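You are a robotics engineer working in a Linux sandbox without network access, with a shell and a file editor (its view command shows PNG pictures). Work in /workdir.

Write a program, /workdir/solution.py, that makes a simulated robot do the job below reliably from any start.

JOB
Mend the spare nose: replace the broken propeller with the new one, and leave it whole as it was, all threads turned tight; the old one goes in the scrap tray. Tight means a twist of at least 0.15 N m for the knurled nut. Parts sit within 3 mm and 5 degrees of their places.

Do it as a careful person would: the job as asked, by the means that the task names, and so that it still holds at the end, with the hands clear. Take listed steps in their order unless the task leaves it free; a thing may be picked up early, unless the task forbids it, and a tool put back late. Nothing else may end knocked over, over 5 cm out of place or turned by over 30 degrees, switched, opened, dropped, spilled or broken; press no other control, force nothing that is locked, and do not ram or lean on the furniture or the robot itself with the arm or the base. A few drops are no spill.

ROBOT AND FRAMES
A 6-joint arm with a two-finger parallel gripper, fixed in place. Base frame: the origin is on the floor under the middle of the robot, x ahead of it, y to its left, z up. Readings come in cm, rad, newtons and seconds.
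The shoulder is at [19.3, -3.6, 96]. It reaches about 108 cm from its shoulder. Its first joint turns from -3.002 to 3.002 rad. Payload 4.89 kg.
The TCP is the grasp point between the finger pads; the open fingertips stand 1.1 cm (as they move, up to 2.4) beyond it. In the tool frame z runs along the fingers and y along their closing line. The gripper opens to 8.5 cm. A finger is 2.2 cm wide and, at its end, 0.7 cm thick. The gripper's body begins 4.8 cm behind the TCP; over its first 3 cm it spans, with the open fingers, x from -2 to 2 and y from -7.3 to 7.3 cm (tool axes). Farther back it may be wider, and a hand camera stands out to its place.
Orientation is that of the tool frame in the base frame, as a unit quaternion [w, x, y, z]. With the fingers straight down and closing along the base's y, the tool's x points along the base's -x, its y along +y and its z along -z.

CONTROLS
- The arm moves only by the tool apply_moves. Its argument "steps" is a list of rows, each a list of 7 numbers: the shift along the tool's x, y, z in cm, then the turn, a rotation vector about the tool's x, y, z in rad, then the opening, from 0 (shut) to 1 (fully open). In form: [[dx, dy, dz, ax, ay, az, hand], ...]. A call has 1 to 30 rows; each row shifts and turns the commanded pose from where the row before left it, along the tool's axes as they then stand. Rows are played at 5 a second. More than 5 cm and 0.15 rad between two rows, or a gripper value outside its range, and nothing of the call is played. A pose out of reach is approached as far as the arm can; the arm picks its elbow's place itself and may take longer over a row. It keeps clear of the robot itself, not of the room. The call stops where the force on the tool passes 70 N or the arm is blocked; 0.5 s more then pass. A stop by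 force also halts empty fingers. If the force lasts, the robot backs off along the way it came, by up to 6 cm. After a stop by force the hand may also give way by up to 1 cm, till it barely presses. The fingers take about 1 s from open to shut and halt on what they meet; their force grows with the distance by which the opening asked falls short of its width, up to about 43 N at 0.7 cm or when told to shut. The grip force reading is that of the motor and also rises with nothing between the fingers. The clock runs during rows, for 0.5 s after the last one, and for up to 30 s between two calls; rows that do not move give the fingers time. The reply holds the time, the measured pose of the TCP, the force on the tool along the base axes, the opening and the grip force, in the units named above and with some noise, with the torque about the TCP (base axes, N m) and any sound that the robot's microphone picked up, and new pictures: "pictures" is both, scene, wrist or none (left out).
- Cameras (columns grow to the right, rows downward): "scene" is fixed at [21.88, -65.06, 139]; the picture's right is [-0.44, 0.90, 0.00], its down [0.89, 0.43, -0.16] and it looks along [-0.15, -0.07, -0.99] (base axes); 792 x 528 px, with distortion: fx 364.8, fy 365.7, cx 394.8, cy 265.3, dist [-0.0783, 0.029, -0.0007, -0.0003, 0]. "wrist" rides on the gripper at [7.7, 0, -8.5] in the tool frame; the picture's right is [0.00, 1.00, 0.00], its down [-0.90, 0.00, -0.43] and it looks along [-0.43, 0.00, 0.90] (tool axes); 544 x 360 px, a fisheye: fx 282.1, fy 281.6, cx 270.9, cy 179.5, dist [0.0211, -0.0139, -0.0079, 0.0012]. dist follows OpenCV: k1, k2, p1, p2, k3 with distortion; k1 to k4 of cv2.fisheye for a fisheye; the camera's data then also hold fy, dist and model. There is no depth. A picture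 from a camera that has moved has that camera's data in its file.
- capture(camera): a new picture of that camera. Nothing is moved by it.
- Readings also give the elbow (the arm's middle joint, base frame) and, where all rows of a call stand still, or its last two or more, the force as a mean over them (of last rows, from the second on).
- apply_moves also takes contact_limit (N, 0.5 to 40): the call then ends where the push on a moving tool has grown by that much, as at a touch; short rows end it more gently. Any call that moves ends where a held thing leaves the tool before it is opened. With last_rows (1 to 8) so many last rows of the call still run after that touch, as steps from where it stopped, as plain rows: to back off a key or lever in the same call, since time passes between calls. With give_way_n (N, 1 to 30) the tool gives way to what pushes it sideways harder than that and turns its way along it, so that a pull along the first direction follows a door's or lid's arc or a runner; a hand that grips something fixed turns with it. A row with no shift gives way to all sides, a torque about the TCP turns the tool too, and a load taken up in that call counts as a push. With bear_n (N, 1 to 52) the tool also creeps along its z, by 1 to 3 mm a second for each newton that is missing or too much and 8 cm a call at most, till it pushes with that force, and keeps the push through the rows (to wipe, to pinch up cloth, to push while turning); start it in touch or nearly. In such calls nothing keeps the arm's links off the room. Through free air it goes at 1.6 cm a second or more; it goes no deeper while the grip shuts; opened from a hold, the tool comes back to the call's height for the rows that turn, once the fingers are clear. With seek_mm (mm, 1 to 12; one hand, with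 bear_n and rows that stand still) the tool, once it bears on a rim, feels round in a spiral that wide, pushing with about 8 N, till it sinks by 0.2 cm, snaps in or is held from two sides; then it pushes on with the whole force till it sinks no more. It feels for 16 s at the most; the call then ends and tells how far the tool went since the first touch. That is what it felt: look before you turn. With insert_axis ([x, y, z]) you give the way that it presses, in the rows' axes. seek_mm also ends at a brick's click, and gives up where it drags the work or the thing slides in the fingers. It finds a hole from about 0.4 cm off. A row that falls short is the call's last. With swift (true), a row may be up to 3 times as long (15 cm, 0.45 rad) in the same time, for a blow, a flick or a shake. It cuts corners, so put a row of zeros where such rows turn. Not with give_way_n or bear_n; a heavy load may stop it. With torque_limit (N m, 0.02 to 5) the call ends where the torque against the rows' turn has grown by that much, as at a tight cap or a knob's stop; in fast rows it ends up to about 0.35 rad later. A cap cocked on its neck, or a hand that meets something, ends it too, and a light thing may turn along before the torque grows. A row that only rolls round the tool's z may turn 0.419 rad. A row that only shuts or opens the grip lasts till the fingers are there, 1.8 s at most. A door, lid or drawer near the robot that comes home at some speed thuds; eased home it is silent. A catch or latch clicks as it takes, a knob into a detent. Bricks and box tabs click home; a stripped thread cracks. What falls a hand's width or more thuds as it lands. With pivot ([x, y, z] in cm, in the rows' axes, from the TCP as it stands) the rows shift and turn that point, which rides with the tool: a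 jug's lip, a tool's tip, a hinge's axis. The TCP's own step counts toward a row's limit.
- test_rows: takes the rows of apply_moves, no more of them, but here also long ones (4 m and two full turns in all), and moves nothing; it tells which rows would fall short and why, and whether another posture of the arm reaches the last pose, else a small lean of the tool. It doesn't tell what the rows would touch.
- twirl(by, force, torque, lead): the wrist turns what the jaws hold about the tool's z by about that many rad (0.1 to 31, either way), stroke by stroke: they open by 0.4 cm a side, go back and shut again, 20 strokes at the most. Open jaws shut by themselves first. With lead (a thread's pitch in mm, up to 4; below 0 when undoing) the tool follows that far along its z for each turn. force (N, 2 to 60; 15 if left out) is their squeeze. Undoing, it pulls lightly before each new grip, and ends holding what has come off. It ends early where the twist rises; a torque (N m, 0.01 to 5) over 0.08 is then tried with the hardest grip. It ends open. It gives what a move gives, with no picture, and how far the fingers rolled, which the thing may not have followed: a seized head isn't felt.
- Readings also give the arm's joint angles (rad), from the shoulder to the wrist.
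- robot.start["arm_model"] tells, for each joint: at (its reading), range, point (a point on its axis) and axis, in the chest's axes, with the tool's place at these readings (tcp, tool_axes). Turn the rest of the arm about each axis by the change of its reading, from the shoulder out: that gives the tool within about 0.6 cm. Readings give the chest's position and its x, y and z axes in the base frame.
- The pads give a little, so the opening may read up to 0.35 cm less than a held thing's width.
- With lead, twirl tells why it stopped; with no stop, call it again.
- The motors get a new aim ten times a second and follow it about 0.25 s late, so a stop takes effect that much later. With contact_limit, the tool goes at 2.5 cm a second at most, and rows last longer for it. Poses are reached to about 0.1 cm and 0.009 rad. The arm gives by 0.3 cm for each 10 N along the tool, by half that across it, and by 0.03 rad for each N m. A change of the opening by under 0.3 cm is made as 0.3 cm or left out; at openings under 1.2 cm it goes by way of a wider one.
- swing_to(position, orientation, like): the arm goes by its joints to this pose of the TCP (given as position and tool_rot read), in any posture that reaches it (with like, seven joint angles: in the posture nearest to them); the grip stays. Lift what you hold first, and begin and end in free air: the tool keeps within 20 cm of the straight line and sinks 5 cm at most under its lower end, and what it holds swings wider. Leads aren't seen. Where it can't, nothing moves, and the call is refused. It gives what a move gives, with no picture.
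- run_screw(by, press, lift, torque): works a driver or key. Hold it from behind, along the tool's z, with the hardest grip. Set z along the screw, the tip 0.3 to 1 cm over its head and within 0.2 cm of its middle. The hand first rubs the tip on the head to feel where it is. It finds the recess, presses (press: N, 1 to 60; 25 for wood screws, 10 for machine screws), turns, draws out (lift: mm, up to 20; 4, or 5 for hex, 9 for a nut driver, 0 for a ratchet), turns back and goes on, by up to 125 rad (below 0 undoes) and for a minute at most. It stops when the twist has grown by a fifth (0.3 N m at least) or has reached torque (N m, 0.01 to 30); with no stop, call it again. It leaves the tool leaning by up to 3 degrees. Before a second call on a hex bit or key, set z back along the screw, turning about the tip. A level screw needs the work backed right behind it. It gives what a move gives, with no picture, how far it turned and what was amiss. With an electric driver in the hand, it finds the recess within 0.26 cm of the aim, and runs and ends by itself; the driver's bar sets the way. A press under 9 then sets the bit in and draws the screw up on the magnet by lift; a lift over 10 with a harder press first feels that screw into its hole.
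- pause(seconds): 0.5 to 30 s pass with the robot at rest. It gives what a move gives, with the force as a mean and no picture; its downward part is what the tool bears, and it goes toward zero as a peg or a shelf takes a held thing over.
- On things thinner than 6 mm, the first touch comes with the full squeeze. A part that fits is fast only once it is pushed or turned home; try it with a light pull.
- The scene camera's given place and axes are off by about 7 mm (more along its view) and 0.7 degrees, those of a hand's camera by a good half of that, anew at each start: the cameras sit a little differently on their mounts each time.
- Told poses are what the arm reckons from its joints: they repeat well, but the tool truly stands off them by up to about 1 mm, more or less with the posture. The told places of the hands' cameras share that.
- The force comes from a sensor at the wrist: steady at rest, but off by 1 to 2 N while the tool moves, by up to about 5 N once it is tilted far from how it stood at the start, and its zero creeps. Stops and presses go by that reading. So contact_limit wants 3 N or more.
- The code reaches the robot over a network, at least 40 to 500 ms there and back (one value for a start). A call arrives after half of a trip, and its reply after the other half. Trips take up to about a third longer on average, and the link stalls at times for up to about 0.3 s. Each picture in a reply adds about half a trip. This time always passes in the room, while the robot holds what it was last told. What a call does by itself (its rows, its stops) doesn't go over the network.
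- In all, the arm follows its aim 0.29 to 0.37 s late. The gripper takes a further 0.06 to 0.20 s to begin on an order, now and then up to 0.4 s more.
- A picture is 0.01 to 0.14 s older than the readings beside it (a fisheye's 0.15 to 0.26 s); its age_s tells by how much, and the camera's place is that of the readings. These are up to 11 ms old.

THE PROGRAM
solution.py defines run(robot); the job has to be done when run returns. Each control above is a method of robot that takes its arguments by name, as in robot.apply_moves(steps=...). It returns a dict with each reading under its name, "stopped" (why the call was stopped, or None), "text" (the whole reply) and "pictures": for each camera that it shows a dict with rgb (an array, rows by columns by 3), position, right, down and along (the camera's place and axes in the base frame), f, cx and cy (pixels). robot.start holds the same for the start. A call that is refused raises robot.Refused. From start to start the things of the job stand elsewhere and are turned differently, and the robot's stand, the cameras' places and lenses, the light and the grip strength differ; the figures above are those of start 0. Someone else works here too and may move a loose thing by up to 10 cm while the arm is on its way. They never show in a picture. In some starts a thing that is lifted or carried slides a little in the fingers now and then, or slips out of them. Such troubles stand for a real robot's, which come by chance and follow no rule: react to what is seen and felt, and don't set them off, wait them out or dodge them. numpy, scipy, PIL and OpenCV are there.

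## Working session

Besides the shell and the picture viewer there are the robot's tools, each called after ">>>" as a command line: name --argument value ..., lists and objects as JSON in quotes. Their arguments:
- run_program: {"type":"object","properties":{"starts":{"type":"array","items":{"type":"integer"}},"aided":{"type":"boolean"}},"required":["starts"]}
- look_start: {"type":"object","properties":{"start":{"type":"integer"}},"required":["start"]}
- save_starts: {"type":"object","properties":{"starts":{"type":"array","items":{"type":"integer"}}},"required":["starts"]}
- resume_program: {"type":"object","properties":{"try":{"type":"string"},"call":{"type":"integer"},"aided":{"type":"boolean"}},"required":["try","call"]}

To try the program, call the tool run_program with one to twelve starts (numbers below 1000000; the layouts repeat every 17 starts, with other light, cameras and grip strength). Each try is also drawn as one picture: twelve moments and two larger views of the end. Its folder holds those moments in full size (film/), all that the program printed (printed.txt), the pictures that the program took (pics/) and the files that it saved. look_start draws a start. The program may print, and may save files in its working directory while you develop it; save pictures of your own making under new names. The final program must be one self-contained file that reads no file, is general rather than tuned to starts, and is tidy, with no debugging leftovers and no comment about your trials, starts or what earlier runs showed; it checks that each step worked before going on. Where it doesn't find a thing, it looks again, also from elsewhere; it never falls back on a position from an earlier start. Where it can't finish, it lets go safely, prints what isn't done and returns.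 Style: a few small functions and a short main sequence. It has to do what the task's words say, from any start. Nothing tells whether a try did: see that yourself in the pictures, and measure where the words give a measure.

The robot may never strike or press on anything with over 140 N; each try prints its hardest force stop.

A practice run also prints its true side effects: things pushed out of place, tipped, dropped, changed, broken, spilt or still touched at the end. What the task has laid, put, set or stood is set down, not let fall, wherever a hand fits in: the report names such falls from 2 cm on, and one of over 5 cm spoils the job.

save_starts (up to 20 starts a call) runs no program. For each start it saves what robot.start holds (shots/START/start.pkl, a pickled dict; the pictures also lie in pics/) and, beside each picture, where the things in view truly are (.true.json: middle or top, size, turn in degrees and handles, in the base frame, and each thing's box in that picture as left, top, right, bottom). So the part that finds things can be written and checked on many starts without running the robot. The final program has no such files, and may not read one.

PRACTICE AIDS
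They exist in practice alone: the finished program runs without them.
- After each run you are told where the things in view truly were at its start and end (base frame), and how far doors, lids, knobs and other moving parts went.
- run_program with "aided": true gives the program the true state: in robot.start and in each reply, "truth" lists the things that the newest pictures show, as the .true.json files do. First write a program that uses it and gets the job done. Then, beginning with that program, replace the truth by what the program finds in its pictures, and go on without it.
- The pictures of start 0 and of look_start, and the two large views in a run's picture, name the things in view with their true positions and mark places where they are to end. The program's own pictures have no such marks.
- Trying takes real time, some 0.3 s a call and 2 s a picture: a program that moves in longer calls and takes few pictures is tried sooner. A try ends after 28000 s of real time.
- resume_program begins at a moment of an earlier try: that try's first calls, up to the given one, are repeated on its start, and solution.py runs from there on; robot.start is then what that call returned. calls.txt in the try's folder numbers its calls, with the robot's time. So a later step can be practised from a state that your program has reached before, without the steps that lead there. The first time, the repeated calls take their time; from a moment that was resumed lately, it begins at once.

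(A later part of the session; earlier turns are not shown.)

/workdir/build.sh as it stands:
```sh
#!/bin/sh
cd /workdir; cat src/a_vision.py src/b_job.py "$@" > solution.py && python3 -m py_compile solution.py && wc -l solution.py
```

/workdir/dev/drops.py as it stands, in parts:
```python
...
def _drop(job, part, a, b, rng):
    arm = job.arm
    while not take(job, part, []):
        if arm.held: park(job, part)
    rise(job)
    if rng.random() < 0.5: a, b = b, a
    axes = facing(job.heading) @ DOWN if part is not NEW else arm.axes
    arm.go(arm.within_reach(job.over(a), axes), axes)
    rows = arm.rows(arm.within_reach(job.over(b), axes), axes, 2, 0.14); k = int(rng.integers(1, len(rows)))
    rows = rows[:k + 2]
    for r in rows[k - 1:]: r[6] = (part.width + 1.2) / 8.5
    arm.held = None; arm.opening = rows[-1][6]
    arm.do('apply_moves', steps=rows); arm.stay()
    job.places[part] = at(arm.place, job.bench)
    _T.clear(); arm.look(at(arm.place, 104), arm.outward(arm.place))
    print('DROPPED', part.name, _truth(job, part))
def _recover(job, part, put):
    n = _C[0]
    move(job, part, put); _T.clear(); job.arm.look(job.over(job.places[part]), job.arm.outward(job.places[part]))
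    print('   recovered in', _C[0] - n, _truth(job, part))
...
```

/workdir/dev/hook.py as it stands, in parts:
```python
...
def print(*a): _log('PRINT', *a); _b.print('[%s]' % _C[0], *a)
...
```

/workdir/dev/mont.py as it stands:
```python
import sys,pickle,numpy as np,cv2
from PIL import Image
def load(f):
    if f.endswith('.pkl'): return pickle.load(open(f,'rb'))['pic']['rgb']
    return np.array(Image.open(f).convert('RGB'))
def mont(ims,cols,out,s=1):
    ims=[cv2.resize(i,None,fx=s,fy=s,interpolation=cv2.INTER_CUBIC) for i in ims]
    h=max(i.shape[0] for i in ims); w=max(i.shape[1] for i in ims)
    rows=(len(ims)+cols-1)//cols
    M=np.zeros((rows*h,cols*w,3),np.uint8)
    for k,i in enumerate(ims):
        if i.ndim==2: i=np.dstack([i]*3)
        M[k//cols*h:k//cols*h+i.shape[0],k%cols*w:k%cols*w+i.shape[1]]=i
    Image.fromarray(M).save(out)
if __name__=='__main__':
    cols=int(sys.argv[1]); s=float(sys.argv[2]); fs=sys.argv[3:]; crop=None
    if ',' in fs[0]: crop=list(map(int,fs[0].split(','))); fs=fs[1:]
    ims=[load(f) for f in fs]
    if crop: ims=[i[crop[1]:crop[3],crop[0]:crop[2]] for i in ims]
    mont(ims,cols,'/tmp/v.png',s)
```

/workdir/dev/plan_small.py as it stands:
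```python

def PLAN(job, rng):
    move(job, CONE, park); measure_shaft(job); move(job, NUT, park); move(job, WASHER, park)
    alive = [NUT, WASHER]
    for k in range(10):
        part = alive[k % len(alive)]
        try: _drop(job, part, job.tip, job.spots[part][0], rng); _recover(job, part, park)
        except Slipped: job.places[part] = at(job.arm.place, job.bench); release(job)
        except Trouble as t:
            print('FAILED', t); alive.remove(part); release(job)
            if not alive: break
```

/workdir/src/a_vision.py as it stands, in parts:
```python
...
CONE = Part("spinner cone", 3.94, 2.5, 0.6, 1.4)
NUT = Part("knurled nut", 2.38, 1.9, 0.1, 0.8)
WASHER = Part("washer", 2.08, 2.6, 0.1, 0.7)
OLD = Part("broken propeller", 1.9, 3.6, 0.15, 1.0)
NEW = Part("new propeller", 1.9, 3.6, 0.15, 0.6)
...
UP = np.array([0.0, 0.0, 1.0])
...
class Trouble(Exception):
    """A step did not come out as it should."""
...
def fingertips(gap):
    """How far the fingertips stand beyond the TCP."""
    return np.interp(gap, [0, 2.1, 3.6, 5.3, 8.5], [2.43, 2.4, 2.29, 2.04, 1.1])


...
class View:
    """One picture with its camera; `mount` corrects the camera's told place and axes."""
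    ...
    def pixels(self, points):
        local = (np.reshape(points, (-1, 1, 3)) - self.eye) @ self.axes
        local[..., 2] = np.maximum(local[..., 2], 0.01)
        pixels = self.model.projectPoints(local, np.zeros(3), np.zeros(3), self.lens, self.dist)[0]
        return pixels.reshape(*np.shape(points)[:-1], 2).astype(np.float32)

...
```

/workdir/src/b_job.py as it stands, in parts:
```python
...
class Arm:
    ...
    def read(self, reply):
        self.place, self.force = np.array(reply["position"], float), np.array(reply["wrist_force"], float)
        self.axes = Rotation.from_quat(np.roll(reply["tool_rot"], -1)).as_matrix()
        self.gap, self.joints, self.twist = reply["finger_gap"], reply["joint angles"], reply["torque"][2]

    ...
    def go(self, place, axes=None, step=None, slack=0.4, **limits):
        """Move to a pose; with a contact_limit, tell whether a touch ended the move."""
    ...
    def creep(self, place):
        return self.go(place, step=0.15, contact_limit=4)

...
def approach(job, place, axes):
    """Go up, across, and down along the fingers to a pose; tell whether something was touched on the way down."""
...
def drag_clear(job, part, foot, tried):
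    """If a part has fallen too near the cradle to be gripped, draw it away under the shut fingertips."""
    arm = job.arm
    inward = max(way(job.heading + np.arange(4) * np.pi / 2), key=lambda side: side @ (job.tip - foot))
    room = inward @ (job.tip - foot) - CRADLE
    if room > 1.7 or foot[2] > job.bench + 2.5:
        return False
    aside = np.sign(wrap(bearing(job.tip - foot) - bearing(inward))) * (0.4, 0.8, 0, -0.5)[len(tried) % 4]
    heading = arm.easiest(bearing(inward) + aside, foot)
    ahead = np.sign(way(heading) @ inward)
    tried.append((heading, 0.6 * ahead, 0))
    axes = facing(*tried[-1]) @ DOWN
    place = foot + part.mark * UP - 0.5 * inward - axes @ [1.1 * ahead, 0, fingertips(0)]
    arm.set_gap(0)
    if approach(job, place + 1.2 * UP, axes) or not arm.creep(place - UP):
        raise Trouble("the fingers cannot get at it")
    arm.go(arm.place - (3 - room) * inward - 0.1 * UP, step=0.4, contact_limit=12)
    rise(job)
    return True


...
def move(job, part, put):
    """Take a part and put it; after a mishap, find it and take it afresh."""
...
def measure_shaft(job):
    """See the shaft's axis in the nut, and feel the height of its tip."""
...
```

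>>> run_program --starts '[102,106,109,112]' --aided true

```text
start 102: the program ran to its end; ended at 1937 s after 735 calls; force stops 0; side effects: prop washer on the floor; picture: runs/029_start102/film.png
truly, at the start (base frame, cm): new propeller middle [27.5, -64.3, 76.5], turned -45.0 degrees; spinner cone middle [20.4, -78.4, 86.8], turned -135.0 degrees; broken propeller middle [19.5, -79.4, 83.9], turned -135.0 degrees; scrap tray top [0.9, -84.6, 74.4], turned -109.0 degrees; scrap tray middle [0.9, -84.6, 75.3], turned -109.0 degrees
truly, at the end (base frame, cm): new propeller middle [27.5, -64.3, 76.5], turned -86.0 degrees; knurled nut middle [12.4, -65.8, 75.3], turned 166.0 degrees; spinner cone middle [5.6, -72.5, 77.1], turned -133.0 degrees; broken propeller middle [19.5, -79.4, 83.9], turned -135.0 degrees; scrap tray top [0.9, -84.6, 74.4], turned -109.0 degrees; red tape gun middle [37.6, -54.9, 76.9], turned -45.0 degrees; scrap tray middle [0.9, -84.6, 75.3], turned -109.0 degrees
truly, parts that move: brown carton right wall turns from 90 (shut) to 0 (open) degrees: 2 at the start, 2 to 2 on the way, 2 at the end; brown carton right top flap turns from 90 (shut) to 0 (open) degrees: -0 at the start, -0 to -0 on the way, -0 at the end; brown carton right bottom flap turns from 90 (shut) to 0 (open) degrees: -0 at the start, -0 to -0 on the way, -0 at the end; brown carton back wall turns from 90 (shut) to 0 (open) degrees: 178 at the start, 178 to 178 on the way, 178 at the end; brown carton back top flap turns from 90 (shut) to 0 (open) degrees: 0 at the start, 0 to 0 on the way, 0 at the end; brown carton back bottom flap turns from 90 (shut) to 0 (open) degrees: 0 at the start, 0 to 0 on the way, 0 at the end
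[128] DROPPED knurled nut u -8.0 v 1.3 z [74.0, 75.0] tilt 0 yaw 36.0
[172]    recovered in 44 u -14.6 v 3.2 z [74.8, 75.8] tilt 0 yaw -38.0
[192] DROPPED washer u -40.8 v -14.0 z [0.0, 0.7] tilt 180 yaw -33.0
[224] FAILED the washer is nowhere to be seen
[245] DROPPED knurled nut u -19.3 v 23.5 z [74.0, 76.4] tilt 90 yaw -31.0
[265] knurled nut: something is in the way of the hand
[312]    recovered in 67 u -14.6 v 3.4 z [74.8, 75.8] tilt 0 yaw 89.0
[332] DROPPED knurled nut u -12.3 v 2.7 z [74.8, 75.8] tilt 0 yaw 66.0
[358]    recovered in 26 u -14.6 v 3.3 z [74.8, 75.8] tilt 0 yaw 96.0
[378] DROPPED knurled nut u -10.8 v 0.9 z [74.0, 75.9] tilt 21 yaw -39.0
[397] knurled nut: the fingers did not get hold of it
[429]    recovered in 51 u -14.6 v 3.2 z [74.8, 75.8] tilt 0 yaw -125.0
[449] DROPPED knurled nut u -6.0 v 12.5 z [73.8, 76.1] tilt 156 yaw -176.0
[480]    recovered in 31 None
[500] DROPPED knurled nut u -14.1 v 3.4 z [74.8, 75.8] tilt 180 yaw 61.0
[525]    recovered in 25 u -14.6 v 3.2 z [74.8, 75.8] tilt 180 yaw 61.0
[545] DROPPED knurled nut u -13.3 v 3.2 z [74.8, 75.8] tilt 0 yaw 47.0
[571]    recovered in 26 u -14.6 v 3.2 z [74.8, 75.8] tilt 0 yaw -28.0
[591] DROPPED knurled nut u -0.2 v -0.0 z [85.8, 88.3] tilt 29 yaw -21.0
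[613] knurled nut: the fingers did not get hold of it
[631] knurled nut: the fingers did not get hold of it
[649] knurled nut: the fingers did not get hold of it
[681]    recovered in 90 u -14.4 v 3.1 z [74.8, 75.8] tilt 0 yaw -27.0
[701] DROPPED knurled nut u -9.8 v 2.5 z [74.0, 75.0] tilt 0 yaw -104.0
[732]    recovered in 31 u -14.8 v 3.3 z [74.8, 75.8] tilt 0 yaw 166.0

start 106: the program ran to its end; ended at 2020 s after 709 calls; force stops 0; side effects: none; picture: runs/029_start106/film.png
truly, at the start (base frame, cm): new propeller middle [59.9, -31.0, 76.5], turned 0.0 degrees; spinner cone middle [64.9, -46.0, 86.8], turned -90.0 degrees; broken propeller middle [64.9, -47.3, 83.9], turned -90.0 degrees; scrap tray top [62.8, -68.8, 74.4], turned -97.0 degrees; brown carton back wall middle [57.4, 4.3, 75.0], turned to 178.0 degrees (shut 90.0, open 0.0); brown carton back bottom flap middle [49.5, 4.3, 75.0], turned to 0.0 degrees (shut 90.0, open 0.0); brown carton right wall middle [57.4, 1.5, 74.4], turned to 2.0 degrees (shut 90.0, open 0.0); brown carton back top flap middle [65.3, 4.3, 75.0], turned to 0.0 degrees (shut 90.0, open 0.0); brown carton right bottom flap middle [49.9, 1.5, 74.4], turned to -0.0 degrees (shut 90.0, open 0.0); brown carton left wall middle [57.4, 20.5, 74.8], turned to 2.0 degrees (shut 90.0, open 0.0); brown carton front bottom flap middle [49.5, 17.8, 74.2], turned to 0.0 degrees (shut 90.0, open 0.0); brown carton left bottom flap middle [49.9, 20.5, 74.8], turned to 0.0 degrees (shut 90.0, open 0.0); brown carton front top flap middle [65.3, 17.8, 74.2], turned to 0.0 degrees (shut 90.0, open 0.0); brown carton left top flap middle [64.9, 20.5, 74.8], turned to 0.0 degrees (shut 90.0, open 0.0); red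 tape gun middle [60.3, -17.6, 76.9], turned 2.0 degrees; motor box middle [48.4, 34.5, 75.8], turned -6.0 degrees
truly, at the end (base frame, cm): new propeller middle [59.9, -31.0, 76.5], turned 0.0 degrees; thick washer middle [53.9, -49.3, 75.0], turned -118.0 degrees; knurled nut middle [63.8, -38.6, 75.1], turned -112.0 degrees; spinner cone middle [50.5, -52.1, 77.1], turned -90.0 degrees; broken propeller middle [64.9, -47.3, 83.9], turned -90.0 degrees; scrap tray top [62.8, -68.8, 74.4], turned -97.0 degrees; red tape gun middle [60.3, -17.6, 76.9], turned 2.0 degrees; propeller leaflet middle [89.2, -39.0, 87.3], turned -96.0 degrees
truly, parts that move: brown carton back wall turns from 90 (shut) to 0 (open) degrees: 178 at the start, 178 to 178 on the way, 178 at the end; brown carton back bottom flap turns from 90 (shut) to 0 (open) degrees: 0 at the start, 0 to 0 on the way, 0 at the end; brown carton right wall turns from 90 (shut) to 0 (open) degrees: 2 at the start, 2 to 2 on the way, 2 at the end; brown carton back top flap turns from 90 (shut) to 0 (open) degrees: 0 at the start, 0 to 0 on the way, 0 at the end; brown carton right bottom flap turns from 90 (shut) to 0 (open) degrees: -0 at the start, -0 to -0 on the way, -0 at the end; brown carton left wall turns from 90 (shut) to 0 (open) degrees: 2 at the start, 2 to 2 on the way, 2 at the end; brown carton front bottom flap turns from 90 (shut) to 0 (open) degrees: 0 at the start, 0 to 0 on the way, 0 at the end; brown carton left bottom flap turns from 90 (shut) to 0 (open) degrees: 0 at the start, 0 to 0 on the way, 0 at the end
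[122] DROPPED knurled nut u -5.9 v 1.7 z [75.2, 76.2] tilt 0 yaw 96.0
[243]    recovered in 121 u -14.5 v 3.3 z [74.8, 75.8] tilt 0 yaw 9.0
[263] DROPPED washer u -7.8 v -1.5 z [74.0, 74.7] tilt 0 yaw -90.0
[301]    recovered in 38 u -14.6 v -1.4 z [74.8, 75.5] tilt 0 yaw 163.0
[320] DROPPED knurled nut u -10.1 v 2.2 z [74.0, 75.0] tilt 0 yaw 26.0
[335] knurled nut: it slipped out of the fingers
[349] knurled nut: something is in the way of the fingers
[363] knurled nut: something is in the way of the fingers
[389]    recovered in 69 u -14.5 v 3.4 z [74.8, 75.8] tilt 0 yaw -53.0
[408] DROPPED washer u -22.0 v -6.6 z [74.0, 74.7] tilt 0 yaw 115.0
[437]    recovered in 29 u -14.5 v -1.7 z [74.8, 75.5] tilt 0 yaw 161.0
[456] DROPPED knurled nut u -14.5 v 2.9 z [74.8, 75.8] tilt 0 yaw -59.0
[480]    recovered in 24 u -14.6 v 3.3 z [74.8, 75.8] tilt 0 yaw -57.0
[499] DROPPED washer u -11.6 v -3.4 z [73.8, 76.1] tilt 36 yaw -141.0
[540] washer: the fingers did not get hold of it
[573] FAILED the washer is nowhere to be seen
[594] DROPPED knurled nut u -1.2 v 7.1 z [73.8, 76.6] tilt 45 yaw -110.0
[705] FAILED gave up on the knurled nut

start 109: the program ran to its end; ended at 2380 s after 833 calls; force stops 0; side effects: none; picture: runs/029_start109/film.png
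truly, at the start (base frame, cm): new propeller middle [54.9, -26.0, 76.5], turned 0.0 degrees; spinner cone middle [59.9, -41.0, 86.8], turned -90.0 degrees; broken propeller middle [59.9, -42.3, 83.9], turned -90.0 degrees; scrap tray top [49.5, -59.1, 74.4], turned -87.0 degrees
truly, at the end (base frame, cm): new propeller middle [54.9, -26.0, 76.5], turned 0.0 degrees; thick washer middle [49.5, -44.4, 75.0], turned 175.0 degrees; knurled nut middle [45.5, -37.5, 75.3], turned -38.0 degrees; spinner cone middle [44.9, -47.0, 77.1], turned -92.0 degrees; broken propeller middle [59.9, -42.3, 83.9], turned -90.0 degrees; scrap tray top [49.5, -59.1, 74.4], turned -87.0 degrees; red tape gun middle [55.3, -12.6, 76.9], turned 2.0 degrees; scrap tray middle [49.5, -59.1, 75.3], turned -87.0 degrees
truly, parts that move: brown carton right wall turns from 90 (shut) to 0 (open) degrees: 2 at the start, 2 to 2 on the way, 2 at the end; brown carton right top flap turns from 90 (shut) to 0 (open) degrees: -0 at the start, -0 to -0 on the way, -0 at the end; brown carton right bottom flap turns from 90 (shut) to 0 (open) degrees: -0 at the start, -0 to -0 on the way, -0 at the end; brown carton back wall turns from 90 (shut) to 0 (open) degrees: 178 at the start, 178 to 178 on the way, 178 at the end; brown carton back top flap turns from 90 (shut) to 0 (open) degrees: 0 at the start, 0 to 0 on the way, 0 at the end; brown carton back bottom flap turns from 90 (shut) to 0 (open) degrees: 0 at the start, 0 to 0 on the way, 0 at the end
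[64] knurled nut: it slipped out of the fingers
[135] DROPPED knurled nut u -11.7 v 6.5 z [73.7, 76.7] tilt 40 yaw 49.0
[153] knurled nut: the fingers did not get hold of it
[169] knurled nut: it slipped out of the fingers
[215]    recovered in 80 u -14.5 v 3.2 z [74.8, 75.8] tilt 180 yaw 23.0
[233] DROPPED washer u -10.6 v -3.1 z [74.0, 74.7] tilt 180 yaw 54.0
[246] washer: something is in the way of the fingers
[260] washer: something is in the way of the fingers
[274] washer: something is in the way of the fingers
[288] washer: something is in the way of the fingers
[302] washer: something is in the way of the fingers
[316] washer: something is in the way of the fingers
[342]    recovered in 109 None
[360] DROPPED knurled nut None
[385]    recovered in 25 None
[403] DROPPED washer u -10.0 v -2.3 z [74.0, 74.7] tilt 0 yaw -135.0
[428]    recovered in 25 u -14.5 v -1.3 z [74.8, 75.5] tilt 0 yaw 133.0
[446] DROPPED knurled nut u -10.8 v -5.8 z [73.5, 76.9] tilt 90 yaw 59.0
[460] knurled nut: something is in the way of the fingers
[473] knurled nut: something is in the way of the hand
[486] knurled nut: something is in the way of the hand
[533]    recovered in 87 u -14.6 v 3.3 z [74.8, 75.8] tilt 0 yaw 102.0
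[551] DROPPED washer u -10.5 v -3.5 z [73.6, 76.5] tilt 90 yaw 175.0
[575] FAILED the washer is nowhere to be seen
[594] DROPPED knurled nut u -12.6 v -0.5 z [74.4, 77.5] tilt 90 yaw -117.0
[608] knurled nut: the fingers did not get hold of it
[623] knurled nut: the fingers did not get hold of it
[670]    recovered in 76 u -14.6 v 3.4 z [74.8, 75.8] tilt 0 yaw -121.0
[688] DROPPED knurled nut u -13.5 v 2.9 z [74.8, 75.8] tilt 0 yaw -126.0
[705] knurled nut: it slipped out of the fingers
[730]    recovered in 42 u -14.6 v 3.3 z [74.8, 75.8] tilt 0 yaw 132.0
[748] DROPPED knurled nut u -12.8 v -1.3 z [74.8, 75.8] tilt 180 yaw 9.0
[777]    recovered in 29 u -14.6 v 3.2 z [74.8, 75.8] tilt 180 yaw 10.0
[795] DROPPED knurled nut u -8.0 v 2.8 z [74.0, 75.0] tilt 180 yaw 53.0
[830]    recovered in 35 u -14.5 v 3.4 z [74.8, 75.8] tilt 180 yaw -38.0

start 112: the program ran to its end; ended at 959 s after 334 calls; force stops 0; side effects: none; picture: runs/029_start112/film.png
truly, at the start (base frame, cm): new propeller middle [34.6, -57.2, 76.5], turned -45.0 degrees; spinner cone middle [27.5, -71.3, 86.8], turned -135.0 degrees; broken propeller middle [26.6, -72.3, 83.9], turned -135.0 degrees; scrap tray top [9.9, -75.3, 74.4], turned -144.0 degrees; red tape gun middle [44.3, -48.0, 76.9], turned -43.0 degrees; scrap tray middle [9.9, -75.3, 75.3], turned -144.0 degrees; propeller leaflet middle [49.0, -85.8, 87.3], turned -139.0 degrees
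truly, at the end (base frame, cm): new propeller middle [34.6, -57.2, 76.5], turned -45.0 degrees; thick washer middle [16.9, -66.0, 75.0], turned 48.0 degrees; knurled nut middle [24.3, -63.5, 75.2], turned 46.0 degrees; spinner cone middle [12.8, -65.5, 77.1], turned -135.0 degrees; broken propeller middle [26.6, -72.3, 83.9], turned -135.0 degrees; scrap tray top [9.9, -75.3, 74.4], turned -144.0 degrees; red tape gun middle [44.3, -48.0, 76.9], turned -43.0 degrees; scrap tray middle [9.9, -75.3, 75.3], turned -144.0 degrees; propeller leaflet middle [49.0, -85.8, 87.3], turned -139.0 degrees
truly, parts that move: brown carton right wall turns from 90 (shut) to 0 (open) degrees: 2 at the start, 2 to 2 on the way, 2 at the end; brown carton right top flap turns from 90 (shut) to 0 (open) degrees: -0 at the start, -0 to -0 on the way, -0 at the end; brown carton right bottom flap turns from 90 (shut) to 0 (open) degrees: -0 at the start, -0 to -0 on the way, -0 at the end; brown carton back wall turns from 90 (shut) to 0 (open) degrees: 178 at the start, 178 to 178 on the way, 178 at the end; brown carton back top flap turns from 90 (shut) to 0 (open) degrees: 0 at the start, 0 to 0 on the way, 0 at the end; brown carton back bottom flap turns from 90 (shut) to 0 (open) degrees: 0 at the start, 0 to 0 on the way, 0 at the end
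[123] DROPPED knurled nut u -7.8 v 3.2 z [73.5, 76.9] tilt 90 yaw 46.0
[234] FAILED gave up on the knurled nut
[255] DROPPED washer u -8.4 v -1.3 z [74.0, 74.7] tilt 0 yaw -134.0
[281]    recovered in 26 u -14.6 v -1.9 z [74.8, 75.5] tilt 0 yaw 136.0
[300] DROPPED washer u -11.3 v -3.8 z [73.6, 76.5] tilt 90 yaw 48.0
[330] FAILED the washer is nowhere to be seen
```

```bash
cd /workdir && cat > dev/edgepics.py <<'E'
import sys,pickle,glob; sys.path.insert(0,'src'); sys.path.insert(0,'dev')
from a_vision import *
from mont import mont
ims=[]; rec=[]
for r in ['028_start104','028_start108','028_start113','029_start106','029_start109','029_start112']:
    n=0
    for f in sorted(glob.glob(f'runs/{r}/*.pkl')):
        d=pickle.load(open(f,'rb')); t=[x for x in d['truth'] or [] if 'washer' in x['name']]
        if t and 20<(t[0].get('tilt') or 0)<160:
            v=View(d['pic'],d['mount']); c=np.array(t[0]['centre']); x,y=v.pixels(c).astype(int)
            rec.append((f,c))
            if v.eye[2]<103 and 40<x<500 and 40<y<300 and n<4: ims.append(v.rgb[y-40:y+40,x-40:x+40]); n+=1
    while n<4: ims.append(np.zeros((80,80,3),np.uint8)); n+=1
mont(ims,8,'/tmp/v.png',2.5); pickle.dump(rec,open('/tmp/edge.pkl','wb')); print(len(rec))
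E
python3 dev/edgepics.py
```

```text
151
```

View /tmp/v.png

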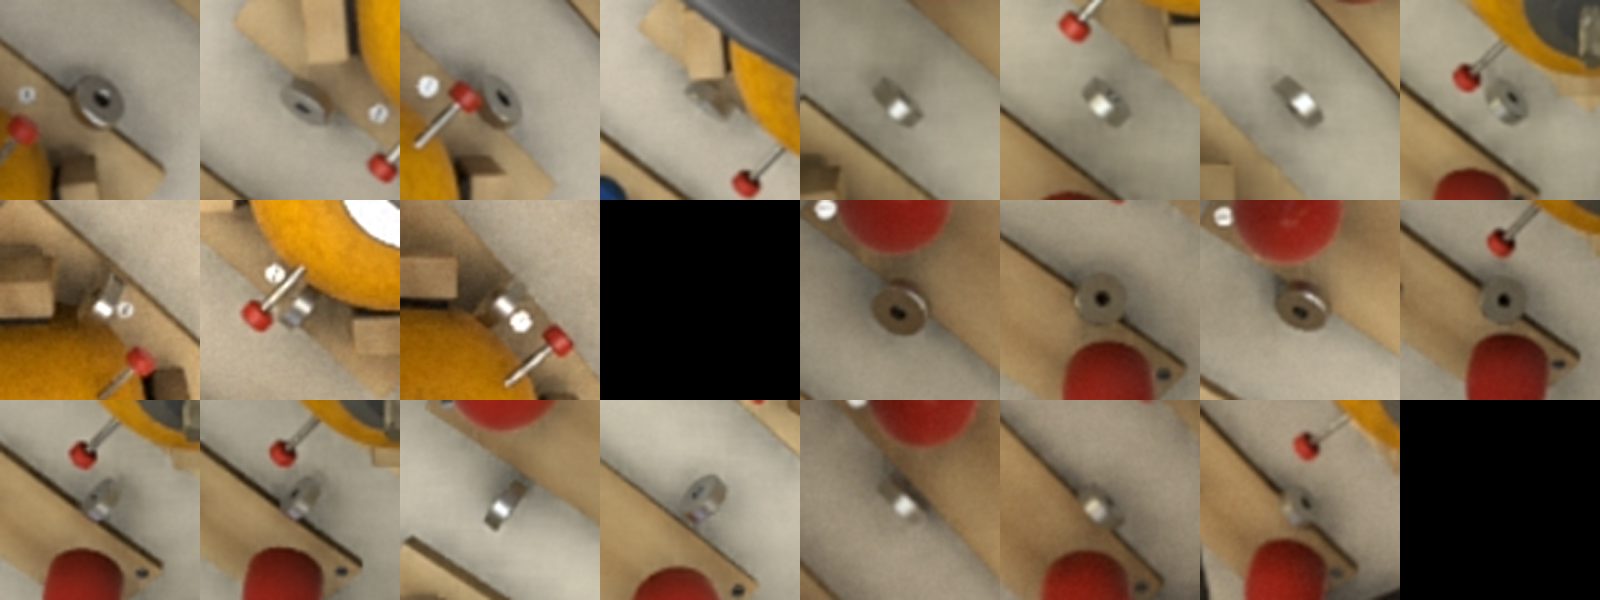

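```bash
cd /workdir && grep -A34 "PRINT DROPPED knurled nut u -7.8" runs/029_start112/log.txt | cut -c1-130 | grep -v pic; grep -A150 "PRINT DROPPED knurled nut u -1.2" runs/029_start106/log.txt | grep -E "truth|drag_clear" | tr -d '\n' | cut -c1-900; echo; grep -A150 "PRINT DROPPED knurled nut u -5.9" runs/029_start106/log.txt | grep -E "truth|drag_clear" | tr -d '\n' | cut -c1-900; echo;  grep -A22 "PRINT DROPPED washer u -10.6" runs/029_start109/log.txt | cut -c1-130 | grep -v pic
```

```text
PRINT DROPPED knurled nut u -7.8 v 3.2 z [73.5, 76.9] tilt 90 yaw 46.0
SIGHT knurled nut [ 27.46 -71.34  74.01] 
  #125 apply 431.5 [27.44, -71.33, 93.03] [-0.9, 0.3, 1.0] 0.01 8.51 q7 -1.6 
  #127 apply 437.5 [24.4, -63.24, 93.06] [-0.4, 0.1, 1.2] -0.01 8.51 q7 1.5 
  #129 apply 443.5 [24.4, -63.27, 93.06] [-0.1, 1.0, 1.7] -0.01 8.51 q7 -1.6 
 -> sight [ 24.3  -63.43  74.8 ] [0. 0. 0.]
    truth [24.3, -63.5, 75.2] [73.5, 76.9] 46.0 90
DRAG_CLEAR knurled nut [ 24.3  -63.43  74.8 ] 
  #131 apply 446.3 [24.4, -63.27, 93.06] [0.1, 1.0, 1.7] -0.01 0.0 q7 -1.6 
  #132 apply 449.4 [22.44, -59.43, 93.04] [0.5, 0.0, 1.3] 0.0 0.0 q7 -0.3 
  #133 apply 454.0 [22.51, -59.46, 84.5] [-0.7, 1.4, 1.8] 0.0 0.0 q7 -0.4 {'contact_limit': 5}
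  #134 apply 457.7 [23.73, -62.67, 79.37] [-0.5, 1.8, 1.7] -0.03 0.0 q7 -0.3 {'contact_limit': 5}
  #135 apply 459.7 [23.74, -62.68, 78.94] [-0.6, 1.9, 2.0] -0.04 0.0 q7 -0.3 {'contact_limit': 4}
  #136 apply 461.8 [22.58, -61.5, 78.9] [-0.4, 1.3, 0.9] -0.03 0.0 q7 -0.4 {'contact_limit': 12}
  #137 apply 464.6 [21.71, -59.36, 82.14] [-0.6, 1.2, 1.1] -0.01 0.0 q7 -0.4 
  #138 apply 466.7 [21.67, -59.37, 93.11] [-0.3, 0.5, 0.6] -0.01 0.0 q7 -0.3 
 -> drag_clear True
SIGHT knurled nut [ 24.3  -63.43  74.8 ] 
  #139 apply 469.8 [24.29, -63.4, 93.01] [0.4, 1.1, 1.3] 0.0 8.48 q7 -1.6 
  #141 apply 475.8 [24.29, -63.39, 93.03] [-0.4, 0.4, 0.6] 0.01 8.48 q7 1.5 
 -> sight [ 24.29 -63.43  74.82] [0. 0. 0.]
    truth [24.3, -63.5, 75.2] [73.5, 76.9] 46.0 90
DRAG_CLEAR knurled nut [ 24.29 -63.43  74.82] 
  #143 apply 478.9 [24.29, -63.39, 93.04] [-0.5, 0.3, 0.4] 0.01 0.0 q7 1.5 
  #144 apply 482.2 [24.03, -59.23, 93.0] [-0.5, 0.7, 1.5] 0.02 0.0 q7 0.1 
  #145 apply 486.9 [23.98, -59.18, 84.43] [-0.5, 1.5, 1.9] 0.04 0.0 q7 0.1 {'contact_limit': 5}
  #146 apply 490.4 [24.04, -62.61, 79.51] [-0.1, 1.1, 1.4] 0.02 0.0 q7 0.1 {'contact_limit': 5}
  #147 apply 492.4 [23.98, -62.53, 78.95] [-0.2, 1.4, 2.3] 0.02 0.0 q7 0.1 {'contact_limit': 4}
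  #148 apply 494.6 [22.85, -61.42, 78.93] [0.0, 1.3, 1.3] -0.01 0.0 q7 0.1 {'contact_limit': 12}
  #149 apply 497.4 [22.84, -59.2, 82.25] [-0.2, 0.9, 0.5] -0.01 0.0 q7 0.1 
    truth [63.8, -38.8, 75.2] [73.8, 76.6] -110.0 45 -> drag_clear True    truth [63.8, -38.7, 75.2] [73.8, 76.6] -110.0 42 -> drag_clear True    truth [63.8, -38.7, 75.2] [73.8, 76.6] -111.0 42 -> drag_clear True    truth [63.8, -38.7, 75.2] [73.8, 76.5] -111.0 41 -> drag_clear True    truth [63.8, -38.7, 75.2] [73.8, 76.5] -111.0 41 -> drag_clear True    truth [63.8, -38.7, 75.2] [73.8, 76.5] -111.0 40 -> drag_clear True    truth [63.8, -38.7, 75.2] [73.8, 76.5] -111.0 41 -> drag_clear True    truth [63.8, -38.6, 75.2] [73.8, 76.5] -112.0 40 -> drag_clear True    truth [63.8, -38.6, 75.2] [73.8, 76.5] -112.0 40

    truth [59.1, -44.2, 75.7] [75.2, 76.2] 96.0 0 -> drag_clear True    truth [59.1, -44.2, 75.7] [75.2, 76.2] 96.0 0 -> drag_clear True    truth [57.8, -44.3, 75.2] [74.0, 76.5] 92.0 52 -> drag_clear True    truth [57.8, -44.3, 75.2] [74.0, 76.4] 91.0 49 -> drag_clear True    truth [57.7, -44.3, 75.2] [74.0, 76.4] 90.0 45 -> drag_clear True    truth [57.7, -44.3, 75.2] [74.0, 76.4] 90.0 43 -> drag_clear True    truth [57.7, -44.3, 75.2] [74.0, 76.3] 90.0 43 -> drag_clear True    truth [57.6, -44.3, 75.2] [74.0, 76.3] 90.0 42 -> drag_clear True    truth [54.7, -42.3, 74.5] [74.0, 75.0] 99.0 0 -> drag_clear False

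PRINT DROPPED washer u -10.6 v -3.1 z [74.0, 74.7] tilt 180 yaw 54.0
SIGHT washer [ 54.48 -41.85  74.02] 
  #234 apply 784.6 [54.51, -41.89, 93.0] [0.1, 0.5, 0.7] 0.02 8.46 q7 -1.6 
  #236 apply 791.5 [49.5, -43.77, 92.95] [0.8, 0.8, 0.5] 0.0 8.46 q7 1.5 
  #238 apply 798.3 [49.5, -43.79, 92.96] [0.5, 0.7, 0.5] -0.01 8.46 q7 -1.6 
 -> sight [ 49.52 -43.83  73.87] [0. 0. 0.]
    truth [49.4, -44.0, 74.3] [74.0, 74.7] 54.0 180
DRAG_CLEAR washer [ 49.52 -43.83  73.87] 
 -> drag_clear False
BEST_STANCE washer 
 -> best_stance (np.float64(3.9269908169872414), 0, 0)
GRASP washer [ 49.52 -43.83  73.87] [3.93 0.   0.  ] 0.0 {'feel': np.True_}
  #241 apply 802.2 [49.51, -43.79, 92.96] [0.4, 0.6, 0.5] 0.0 3.59 q7 -1.6 
  #242 apply 807.8 [49.5, -43.75, 92.93] [0.2, 0.6, 0.5] -0.01 3.59 q7 1.3 
  #243 apply 812.8 [49.49, -43.76, 83.88] [0.5, 0.1, 0.9] -0.01 3.59 q7 1.3 {'contact_limit': 5}
  #244 apply 816.4 [49.54, -43.82, 77.87] [0.2, -0.2, 0.6] 0.01 3.59 q7 1.4 {'contact_limit': 5}
  #245 apply 819.0 [49.54, -43.83, 77.1] [0.0, 0.4, 1.4] 0.01 3.59 q7 1.4 {'contact_limit': 4}
  #246 apply 820.5 [49.57, -43.84, 77.31] [0.0, 0.1, 0.3] 0.0 3.59 q7 1.4 
PRINT washer: something is in the way of the fingers
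  #247 apply 822.3 [49.56, -43.85, 77.31] [0.2, 0.4, 0.2] -0.01 4.8 q7 1.4 
```

```bash
cd /workdir && python3 - <<'E'
p='src/b_job.py'; s=open(p).read()
s=s.replace("place = foot + part.mark * UP - 0.5 * inward - axes","place = foot + part.mark * UP + min(0.15, 0.5 * room) * inward - axes")
s=s.replace("arm.go(arm.place - (3 - room) * inward - 0.1 * UP, step=0.4, contact_limit=12)","arm.go(arm.place - (3.2 - room) * inward - 0.5 * UP, step=0.4, slack=1, contact_limit=15)")
s=s.replace("    if approach(job, place + 1.2 * UP, axes) or not arm.creep(place - UP):\n        raise Trouble(\"the fingers cannot get at it\")","    if approach(job, place + 1.5 * UP, axes) or not arm.creep(place - UP):\n        raise Trouble(\"the fingers cannot get at it\")")
open(p,'w').write(s)
E
sed -i 's/range(10)/range(4)/' dev/plan_small.py; ./build.sh dev/hook.py dev/drops.py dev/plan_small.py
```

```text
1025 solution.py
```

>>> run_program --starts '[106,112]' --aided true

```text
start 106: the program ran to its end; ended at 884 s after 284 calls; force stops 0; side effects: none; picture: runs/030_start106/film.png
truly, at the start (base frame, cm): new propeller middle [59.9, -31.0, 76.5], turned 0.0 degrees; spinner cone middle [64.9, -46.0, 86.8], turned -90.0 degrees; broken propeller middle [64.9, -47.3, 83.9], turned -90.0 degrees; scrap tray top [62.8, -68.8, 74.4], turned -97.0 degrees; brown carton back wall middle [57.4, 4.3, 75.0], turned to 178.0 degrees (shut 90.0, open 0.0); brown carton back bottom flap middle [49.5, 4.3, 75.0], turned to 0.0 degrees (shut 90.0, open 0.0); brown carton right wall middle [57.4, 1.5, 74.4], turned to 2.0 degrees (shut 90.0, open 0.0); brown carton back top flap middle [65.3, 4.3, 75.0], turned to 0.0 degrees (shut 90.0, open 0.0);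 brown carton right bottom flap middle [49.9, 1.5, 74.4], turned to -0.0 degrees (shut 90.0, open 0.0); brown carton left wall middle [57.4, 20.5, 74.8], turned to 2.0 degrees (shut 90.0, open 0.0); brown carton front bottom flap middle [49.5, 17.8, 74.2], turned to 0.0 degrees (shut 90.0, open 0.0); brown carton left bottom flap middle [49.9, 20.5, 74.8], turned to 0.0 degrees (shut 90.0, open 0.0); brown carton front top flap middle [65.3, 17.8, 74.2], turned to 0.0 degrees (shut 90.0, open 0.0); brown carton left top flap middle [64.9, 20.5, 74.8], turned to 0.0 degrees (shut 90.0, open 0.0); red tape gun middle [60.3, -17.6, 76.9], turned 2.0 degrees; motor box middle [48.4, 34.5, 75.8], turned -6.0 degrees
truly, at the end (base frame, cm): new propeller middle [59.9, -31.0, 76.5], turned 0.0 degrees; thick washer middle [54.2, -39.7, 75.0], turned 96.0 degrees; knurled nut middle [57.6, -44.3, 75.2], turned 100.0 degrees; spinner cone middle [50.4, -52.1, 77.1], turned -90.0 degrees; broken propeller middle [64.9, -47.3, 83.9], turned -90.0 degrees; scrap tray top [62.8, -68.8, 74.4], turned -97.0 degrees; red tape gun middle [60.3, -17.6, 76.9], turned 2.0 degrees; propeller leaflet middle [89.2, -39.0, 87.3], turned -96.0 degrees
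truly, parts that move: brown carton back wall turns from 90 (shut) to 0 (open) degrees: 178 at the start, 178 to 178 on the way, 178 at the end; brown carton back bottom flap turns from 90 (shut) to 0 (open) degrees: 0 at the start, 0 to 0 on the way, 0 at the end; brown carton right wall turns from 90 (shut) to 0 (open) degrees: 2 at the start, 2 to 2 on the way, 2 at the end; brown carton back top flap turns from 90 (shut) to 0 (open) degrees: 0 at the start, 0 to 0 on the way, 0 at the end; brown carton right bottom flap turns from 90 (shut) to 0 (open) degrees: -0 at the start, -0 to -0 on the way, -0 at the end; brown carton left wall turns from 90 (shut) to 0 (open) degrees: 2 at the start, 2 to 2 on the way, 2 at the end; brown carton front bottom flap turns from 90 (shut) to 0 (open) degrees: 0 at the start, 0 to 0 on the way, 0 at the end; brown carton left bottom flap turns from 90 (shut) to 0 (open) degrees: 0 at the start, 0 to 0 on the way, 0 at the end
[122] DROPPED knurled nut u -5.5 v 1.7 z [75.2, 76.2] tilt 0 yaw 105.0
[230] FAILED gave up on the knurled nut
[250] DROPPED washer u -10.8 v 6.2 z [73.7, 76.4] tilt 90 yaw 96.0
[280] FAILED the washer is nowhere to be seen

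start 112: the program ran to its end; ended at 902 s after 328 calls; force stops 0; side effects: none; picture: runs/030_start112/film.png
truly, at the start (base frame, cm): new propeller middle [34.6, -57.2, 76.5], turned -45.0 degrees; spinner cone middle [27.5, -71.3, 86.8], turned -135.0 degrees; broken propeller middle [26.6, -72.3, 83.9], turned -135.0 degrees; scrap tray top [9.9, -75.3, 74.4], turned -144.0 degrees; red tape gun middle [44.3, -48.0, 76.9], turned -43.0 degrees; scrap tray middle [9.9, -75.3, 75.3], turned -144.0 degrees; propeller leaflet middle [49.0, -85.8, 87.3], turned -139.0 degrees
truly, at the end (base frame, cm): new propeller middle [34.6, -57.2, 76.5], turned -66.0 degrees; thick washer middle [19.2, -62.3, 75.8], turned 43.0 degrees; knurled nut middle [19.4, -58.9, 75.3], turned -13.0 degrees; spinner cone middle [12.8, -65.4, 77.1], turned -150.0 degrees; broken propeller middle [26.6, -72.3, 83.9], turned -135.0 degrees; scrap tray top [9.9, -75.3, 74.4], turned -144.0 degrees; red tape gun middle [44.3, -48.0, 76.9], turned -43.0 degrees; scrap tray middle [9.9, -75.3, 75.3], turned -144.0 degrees; propeller leaflet middle [49.0, -85.8, 87.3], turned -139.0 degrees
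truly, parts that move: brown carton right wall turns from 90 (shut) to 0 (open) degrees: 2 at the start, 2 to 2 on the way, 2 at the end; brown carton right top flap turns from 90 (shut) to 0 (open) degrees: -0 at the start, -0 to -0 on the way, -0 at the end; brown carton right bottom flap turns from 90 (shut) to 0 (open) degrees: -0 at the start, -0 to -0 on the way, -0 at the end; brown carton back wall turns from 90 (shut) to 0 (open) degrees: 178 at the start, 178 to 178 on the way, 178 at the end; brown carton back top flap turns from 90 (shut) to 0 (open) degrees: 0 at the start, 0 to 0 on the way, 0 at the end; brown carton back bottom flap turns from 90 (shut) to 0 (open) degrees: 0 at the start, 0 to 0 on the way, 0 at the end
[123] DROPPED knurled nut u -10.7 v 3.4 z [73.9, 75.9] tilt 21 yaw 124.0
[143] knurled nut: the fingers did not get hold of it
[169]    recovered in 46 u -14.6 v 3.0 z [74.8, 75.8] tilt 0 yaw 44.0
[189] DROPPED washer u -7.9 v -1.3 z [74.0, 74.7] tilt 0 yaw -165.0
[229]    recovered in 40 u -14.5 v -1.9 z [74.8, 75.5] tilt 0 yaw 76.0
[248] DROPPED knurled nut u -10.4 v 12.0 z [74.0, 75.0] tilt 180 yaw 122.0
[273]    recovered in 25 u -14.5 v 3.0 z [74.8, 75.8] tilt 180 yaw -13.0
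[293] DROPPED washer u -12.2 v 0.5 z [74.4, 77.3] tilt 90 yaw 43.0
[324] FAILED the washer is nowhere to be seen
```

```bash
cd /workdir && python3 - <<'E'
p='src/b_job.py'; s=open(p).read()
s=s.replace("    if room > 1.7 or foot[2] > job.bench + 2.5:","    if room > 1.7 or foot[2] > job.bench + 2.5 or len(tried) % 2:")
s=s.replace("(0.4, 0.8, 0, -0.5)[len(tried) % 4]","(0.4, 0.8, 0, -0.5)[len(tried) // 2 % 4]")
s=s.replace('''"""If a part has fallen too near the cradle to be gripped, draw it away under the shut fingertips."""''','''"""At every other try, a part that has fallen close by the cradle is drawn away under the shut fingertips."""''')
open(p,'w').write(s)
E
cat > dev/plan_prop.py <<'E'

def PLAN(job, rng):
    move(job, CONE, park); measure_shaft(job); move(job, NUT, park); move(job, WASHER, park)
    for k in range(2):
        _drop(job, OLD, job.tip, job.tray, rng); _recover(job, OLD, scrap)
    home = job.places[NEW]
    for k in range(3):
        _drop(job, NEW, job.tip, home, rng); _recover(job, NEW, fit_propeller)
E
sed -i 's/axes = facing(job.heading) @ DOWN if part is not NEW else arm.axes/axes = facing(job.heading) @ DOWN if part not in (NEW, OLD) else facing(job.heading + rng.uniform(0, 1) * wrap(job.tray_heading - job.heading, np.pi)) @ DOWN/' dev/drops.py
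./build.sh dev/hook.py dev/drops.py dev/plan_prop.py
```

```text
1022 solution.py
```

>>> run_program --starts '[103,105,109,110]' --aided true

```text
start 103: the program ran to its end; ended at 685 s after 299 calls; force stops 0; side effects: prop broken was dropped, not set down; picture: runs/031_start103/film.png
truly, at the start (base frame, cm): new propeller middle [31.0, -53.7, 76.5], turned -45.0 degrees; spinner cone middle [24.0, -67.8, 86.8], turned -135.0 degrees; broken propeller middle [23.0, -68.8, 83.9], turned -135.0 degrees; scrap tray top [9.8, -77.5, 74.4], turned -114.0 degrees; red tape gun middle [40.8, -44.4, 76.9], turned -43.0 degrees; propeller leaflet middle [43.2, -85.9, 87.3], turned -136.0 degrees
truly, at the end (base frame, cm): new propeller middle [31.0, -53.7, 76.5], turned -45.0 degrees; thick washer middle [12.7, -58.8, 75.1], turned -135.0 degrees; knurled nut middle [16.2, -55.4, 75.3], turned 45.0 degrees; spinner cone middle [9.5, -62.0, 77.1], turned -135.0 degrees; broken propeller middle [20.6, -75.2, 74.5], turned 141.0 degrees; scrap tray top [10.6, -74.6, 74.4], turned -126.0 degrees; red tape gun middle [40.8, -44.4, 76.9], turned -43.0 degrees; scrap tray middle [10.6, -74.6, 75.3], turned -126.0 degrees; propeller leaflet middle [43.2, -85.9, 87.3], turned -136.0 degrees
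truly, parts that move: brown carton right wall turns from 90 (shut) to 0 (open) degrees: 2 at the start, 2 to 2 on the way, 2 at the end; brown carton right top flap turns from 90 (shut) to 0 (open) degrees: -0 at the start, -0 to -0 on the way, -0 at the end; brown carton right bottom flap turns from 90 (shut) to 0 (open) degrees: -0 at the start, -0 to -0 on the way, -0 at the end; brown carton back wall turns from 90 (shut) to 0 (open) degrees: 178 at the start, 178 to 178 on the way, 178 at the end; brown carton back top flap turns from 90 (shut) to 0 (open) degrees: 0 at the start, 0 to 0 on the way, 0 at the end; brown carton back bottom flap turns from 90 (shut) to 0 (open) degrees: 0 at the start, 0 to 0 on the way, 0 at the end
[122] DROPPED broken propeller u 2.9 v -8.4 z [74.0, 75.0] tilt 0 yaw 147.0
[140] broken propeller: something is in the way of the fingers
[160] broken propeller: the fingers did not get hold of it
[179] broken propeller: something is in the way of the fingers
[199] broken propeller: something is in the way of the fingers
[216] broken propeller: something is in the way of the hand
[235] broken propeller: something is in the way of the fingers
[252] broken propeller: something is in the way of the hand
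[271] broken propeller: something is in the way of the fingers
[292] broken propeller: the fingers did not get hold of it
[296] FAILED gave up on the broken propeller

start 105: the program ran to its end; ended at 1012 s after 626 calls; force stops 0; side effects: none; picture: runs/031_start105/film.png
truly, at the start (base frame, cm): new propeller middle [27.5, -71.3, 76.5], turned -45.0 degrees; spinner cone middle [20.4, -85.5, 86.8], turned -135.0 degrees; broken propeller middle [19.5, -86.4, 83.9], turned -135.0 degrees; scrap tray top [-1.1, -94.4, 74.4], turned -124.0 degrees
truly, at the end (base frame, cm): new propeller middle [27.5, -71.3, 76.5], turned -45.0 degrees; thick washer middle [8.9, -76.4, 75.1], turned -135.0 degrees; knurled nut middle [12.3, -72.9, 75.3], turned 45.0 degrees; spinner cone middle [5.7, -79.6, 77.1], turned -135.0 degrees; broken propeller middle [16.2, -92.0, 74.5], turned 136.0 degrees; scrap tray top [-1.1, -94.4, 74.4], turned -124.0 degrees; red tape gun middle [37.2, -62.1, 76.9], turned -43.0 degrees; propeller leaflet middle [36.0, -103.8, 87.3], turned -133.0 degrees
truly, parts that move: brown carton right wall turns from 90 (shut) to 0 (open) degrees: 2 at the start, 2 to 2 on the way, 2 at the end; brown carton right top flap turns from 90 (shut) to 0 (open) degrees: -0 at the start, -0 to -0 on the way, -0 at the end; brown carton right bottom flap turns from 90 (shut) to 0 (open) degrees: -0 at the start, -0 to -0 on the way, -0 at the end; brown carton back wall turns from 90 (shut) to 0 (open) degrees: 178 at the start, 178 to 178 on the way, 178 at the end; brown carton back top flap turns from 90 (shut) to 0 (open) degrees: 0 at the start, 0 to 0 on the way, 0 at the end; brown carton back bottom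 flap turns from 90 (shut) to 0 (open) degrees: 0 at the start, 0 to 0 on the way, 0 at the end
[143] DROPPED broken propeller u -6.6 v -10.9 z [73.5, 76.2] tilt 170 yaw 177.0
[209]    recovered in 66 u -10.5 v -22.0 z [74.4, 75.4] tilt 180 yaw -31.0
[270] DROPPED broken propeller u 1.0 v -8.1 z [74.0, 75.0] tilt 180 yaw 141.0
[341] broken propeller: the fingers did not get hold of it
[374] broken propeller: the fingers did not get hold of it
[410] broken propeller: the fingers did not get hold of it
[443] broken propeller: something is in the way of the hand
[479] broken propeller: the fingers did not get hold of it
[513] broken propeller: something is in the way of the hand
[546] broken propeller: something is in the way of the hand
[583] broken propeller: the fingers did not get hold of it
[617] broken propeller: something is in the way of the hand
[622] FAILED gave up on the broken propeller

start 109: the program ran to its end; ended at 974 s after 364 calls; force stops 0; side effects: prop broken was dropped, not set down; picture: runs/031_start109/film.png
truly, at the start (base frame, cm): new propeller middle [54.9, -26.0, 76.5], turned 0.0 degrees; spinner cone middle [59.9, -41.0, 86.8], turned -90.0 degrees; broken propeller middle [59.9, -42.3, 83.9], turned -90.0 degrees; scrap tray top [49.5, -59.1, 74.4], turned -87.0 degrees
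truly, at the end (base frame, cm): new propeller middle [54.9, -26.0, 76.5], turned 0.0 degrees; thick washer middle [45.4, -42.3, 75.1], turned -90.0 degrees; knurled nut middle [45.5, -37.4, 75.3], turned 90.0 degrees; spinner cone middle [45.5, -47.1, 77.1], turned -90.0 degrees; broken propeller middle [60.2, -53.0, 74.5], turned -179.0 degrees; scrap tray top [49.5, -59.1, 74.4], turned -87.0 degrees; red tape gun middle [55.3, -12.6, 76.9], turned 2.0 degrees; scrap tray middle [49.5, -59.1, 75.3], turned -87.0 degrees
truly, parts that move: brown carton right wall turns from 90 (shut) to 0 (open) degrees: 2 at the start, 2 to 2 on the way, 2 at the end; brown carton right top flap turns from 90 (shut) to 0 (open) degrees: -0 at the start, -0 to -0 on the way, -0 at the end; brown carton right bottom flap turns from 90 (shut) to 0 (open) degrees: -0 at the start, -0 to -0 on the way, -0 at the end; brown carton back wall turns from 90 (shut) to 0 (open) degrees: 178 at the start, 178 to 178 on the way, 178 at the end; brown carton back top flap turns from 90 (shut) to 0 (open) degrees: 0 at the start, 0 to 0 on the way, 0 at the end; brown carton back bottom flap turns from 90 (shut) to 0 (open) degrees: 0 at the start, 0 to 0 on the way, 0 at the end
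[100] DROPPED broken propeller u -9.4 v -12.7 z [74.8, 78.4] tilt 16 yaw -114.0
[176]    recovered in 76 u -10.5 v -18.4 z [74.4, 75.4] tilt 0 yaw 5.0
[202] DROPPED broken propeller u 0.2 v -12.1 z [74.0, 75.0] tilt 180 yaw -179.0
[218] broken propeller: something is in the way of the hand
[235] broken propeller: something is in the way of the hand
[252] broken propeller: something is in the way of the hand
[269] broken propeller: something is in the way of the hand
[286] broken propeller: something is in the way of the hand
[303] broken propeller: something is in the way of the hand
[322] broken propeller: something is in the way of the fingers
[340] broken propeller: something is in the way of the hand
[357] broken propeller: something is in the way of the hand
[361] FAILED gave up on the broken propeller

start 110: the program ran to its end; ended at 805 s after 321 calls; force stops 0; side effects: none; picture: runs/031_start110/film.png
truly, at the start (base frame, cm): new propeller middle [59.9, -31.0, 76.5], turned 0.0 degrees; spinner cone middle [64.9, -46.0, 86.8], turned -90.0 degrees; broken propeller middle [64.9, -47.4, 83.9], turned -90.0 degrees; scrap tray top [63.7, -67.8, 74.4], turned -89.0 degrees
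truly, at the end (base frame, cm): new propeller middle [59.9, -31.0, 76.5], turned 0.0 degrees; thick washer middle [50.5, -47.6, 75.1], turned -90.0 degrees; knurled nut middle [50.4, -42.8, 75.3], turned 89.0 degrees; spinner cone middle [50.4, -52.2, 77.1], turned -90.0 degrees; broken propeller middle [64.8, -53.5, 74.5], turned -180.0 degrees; scrap tray top [63.7, -67.8, 74.4], turned -89.0 degrees; red tape gun middle [60.3, -17.6, 76.9], turned 2.0 degrees
truly, parts that move: brown carton right wall turns from 90 (shut) to 0 (open) degrees: 2 at the start, 2 to 2 on the way, 2 at the end; brown carton right top flap turns from 90 (shut) to 0 (open) degrees: -0 at the start, -0 to -0 on the way, -0 at the end; brown carton right bottom flap turns from 90 (shut) to 0 (open) degrees: -0 at the start, -0 to -0 on the way, -0 at the end; brown carton back wall turns from 90 (shut) to 0 (open) degrees: 178 at the start, 178 to 178 on the way, 178 at the end; brown carton back top flap turns from 90 (shut) to 0 (open) degrees: 0 at the start, 0 to 0 on the way, 0 at the end; brown carton back bottom flap turns from 90 (shut) to 0 (open) degrees: 0 at the start, 0 to 0 on the way, 0 at the end
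[122] DROPPED broken propeller u 0.3 v -10.7 z [74.0, 75.0] tilt 180 yaw -155.0
[142] broken propeller: the fingers did not get hold of it
[162] broken propeller: the fingers did not get hold of it
[182] broken propeller: the fingers did not get hold of it
[204] broken propeller: the fingers did not get hold of it
[226] broken propeller: the fingers did not get hold of it
[248] broken propeller: the fingers did not get hold of it
[270] broken propeller: the fingers did not get hold of it
[292] broken propeller: the fingers did not get hold of it
[314] broken propeller: the fingers did not get hold of it
[318] FAILED gave up on the broken propeller
```

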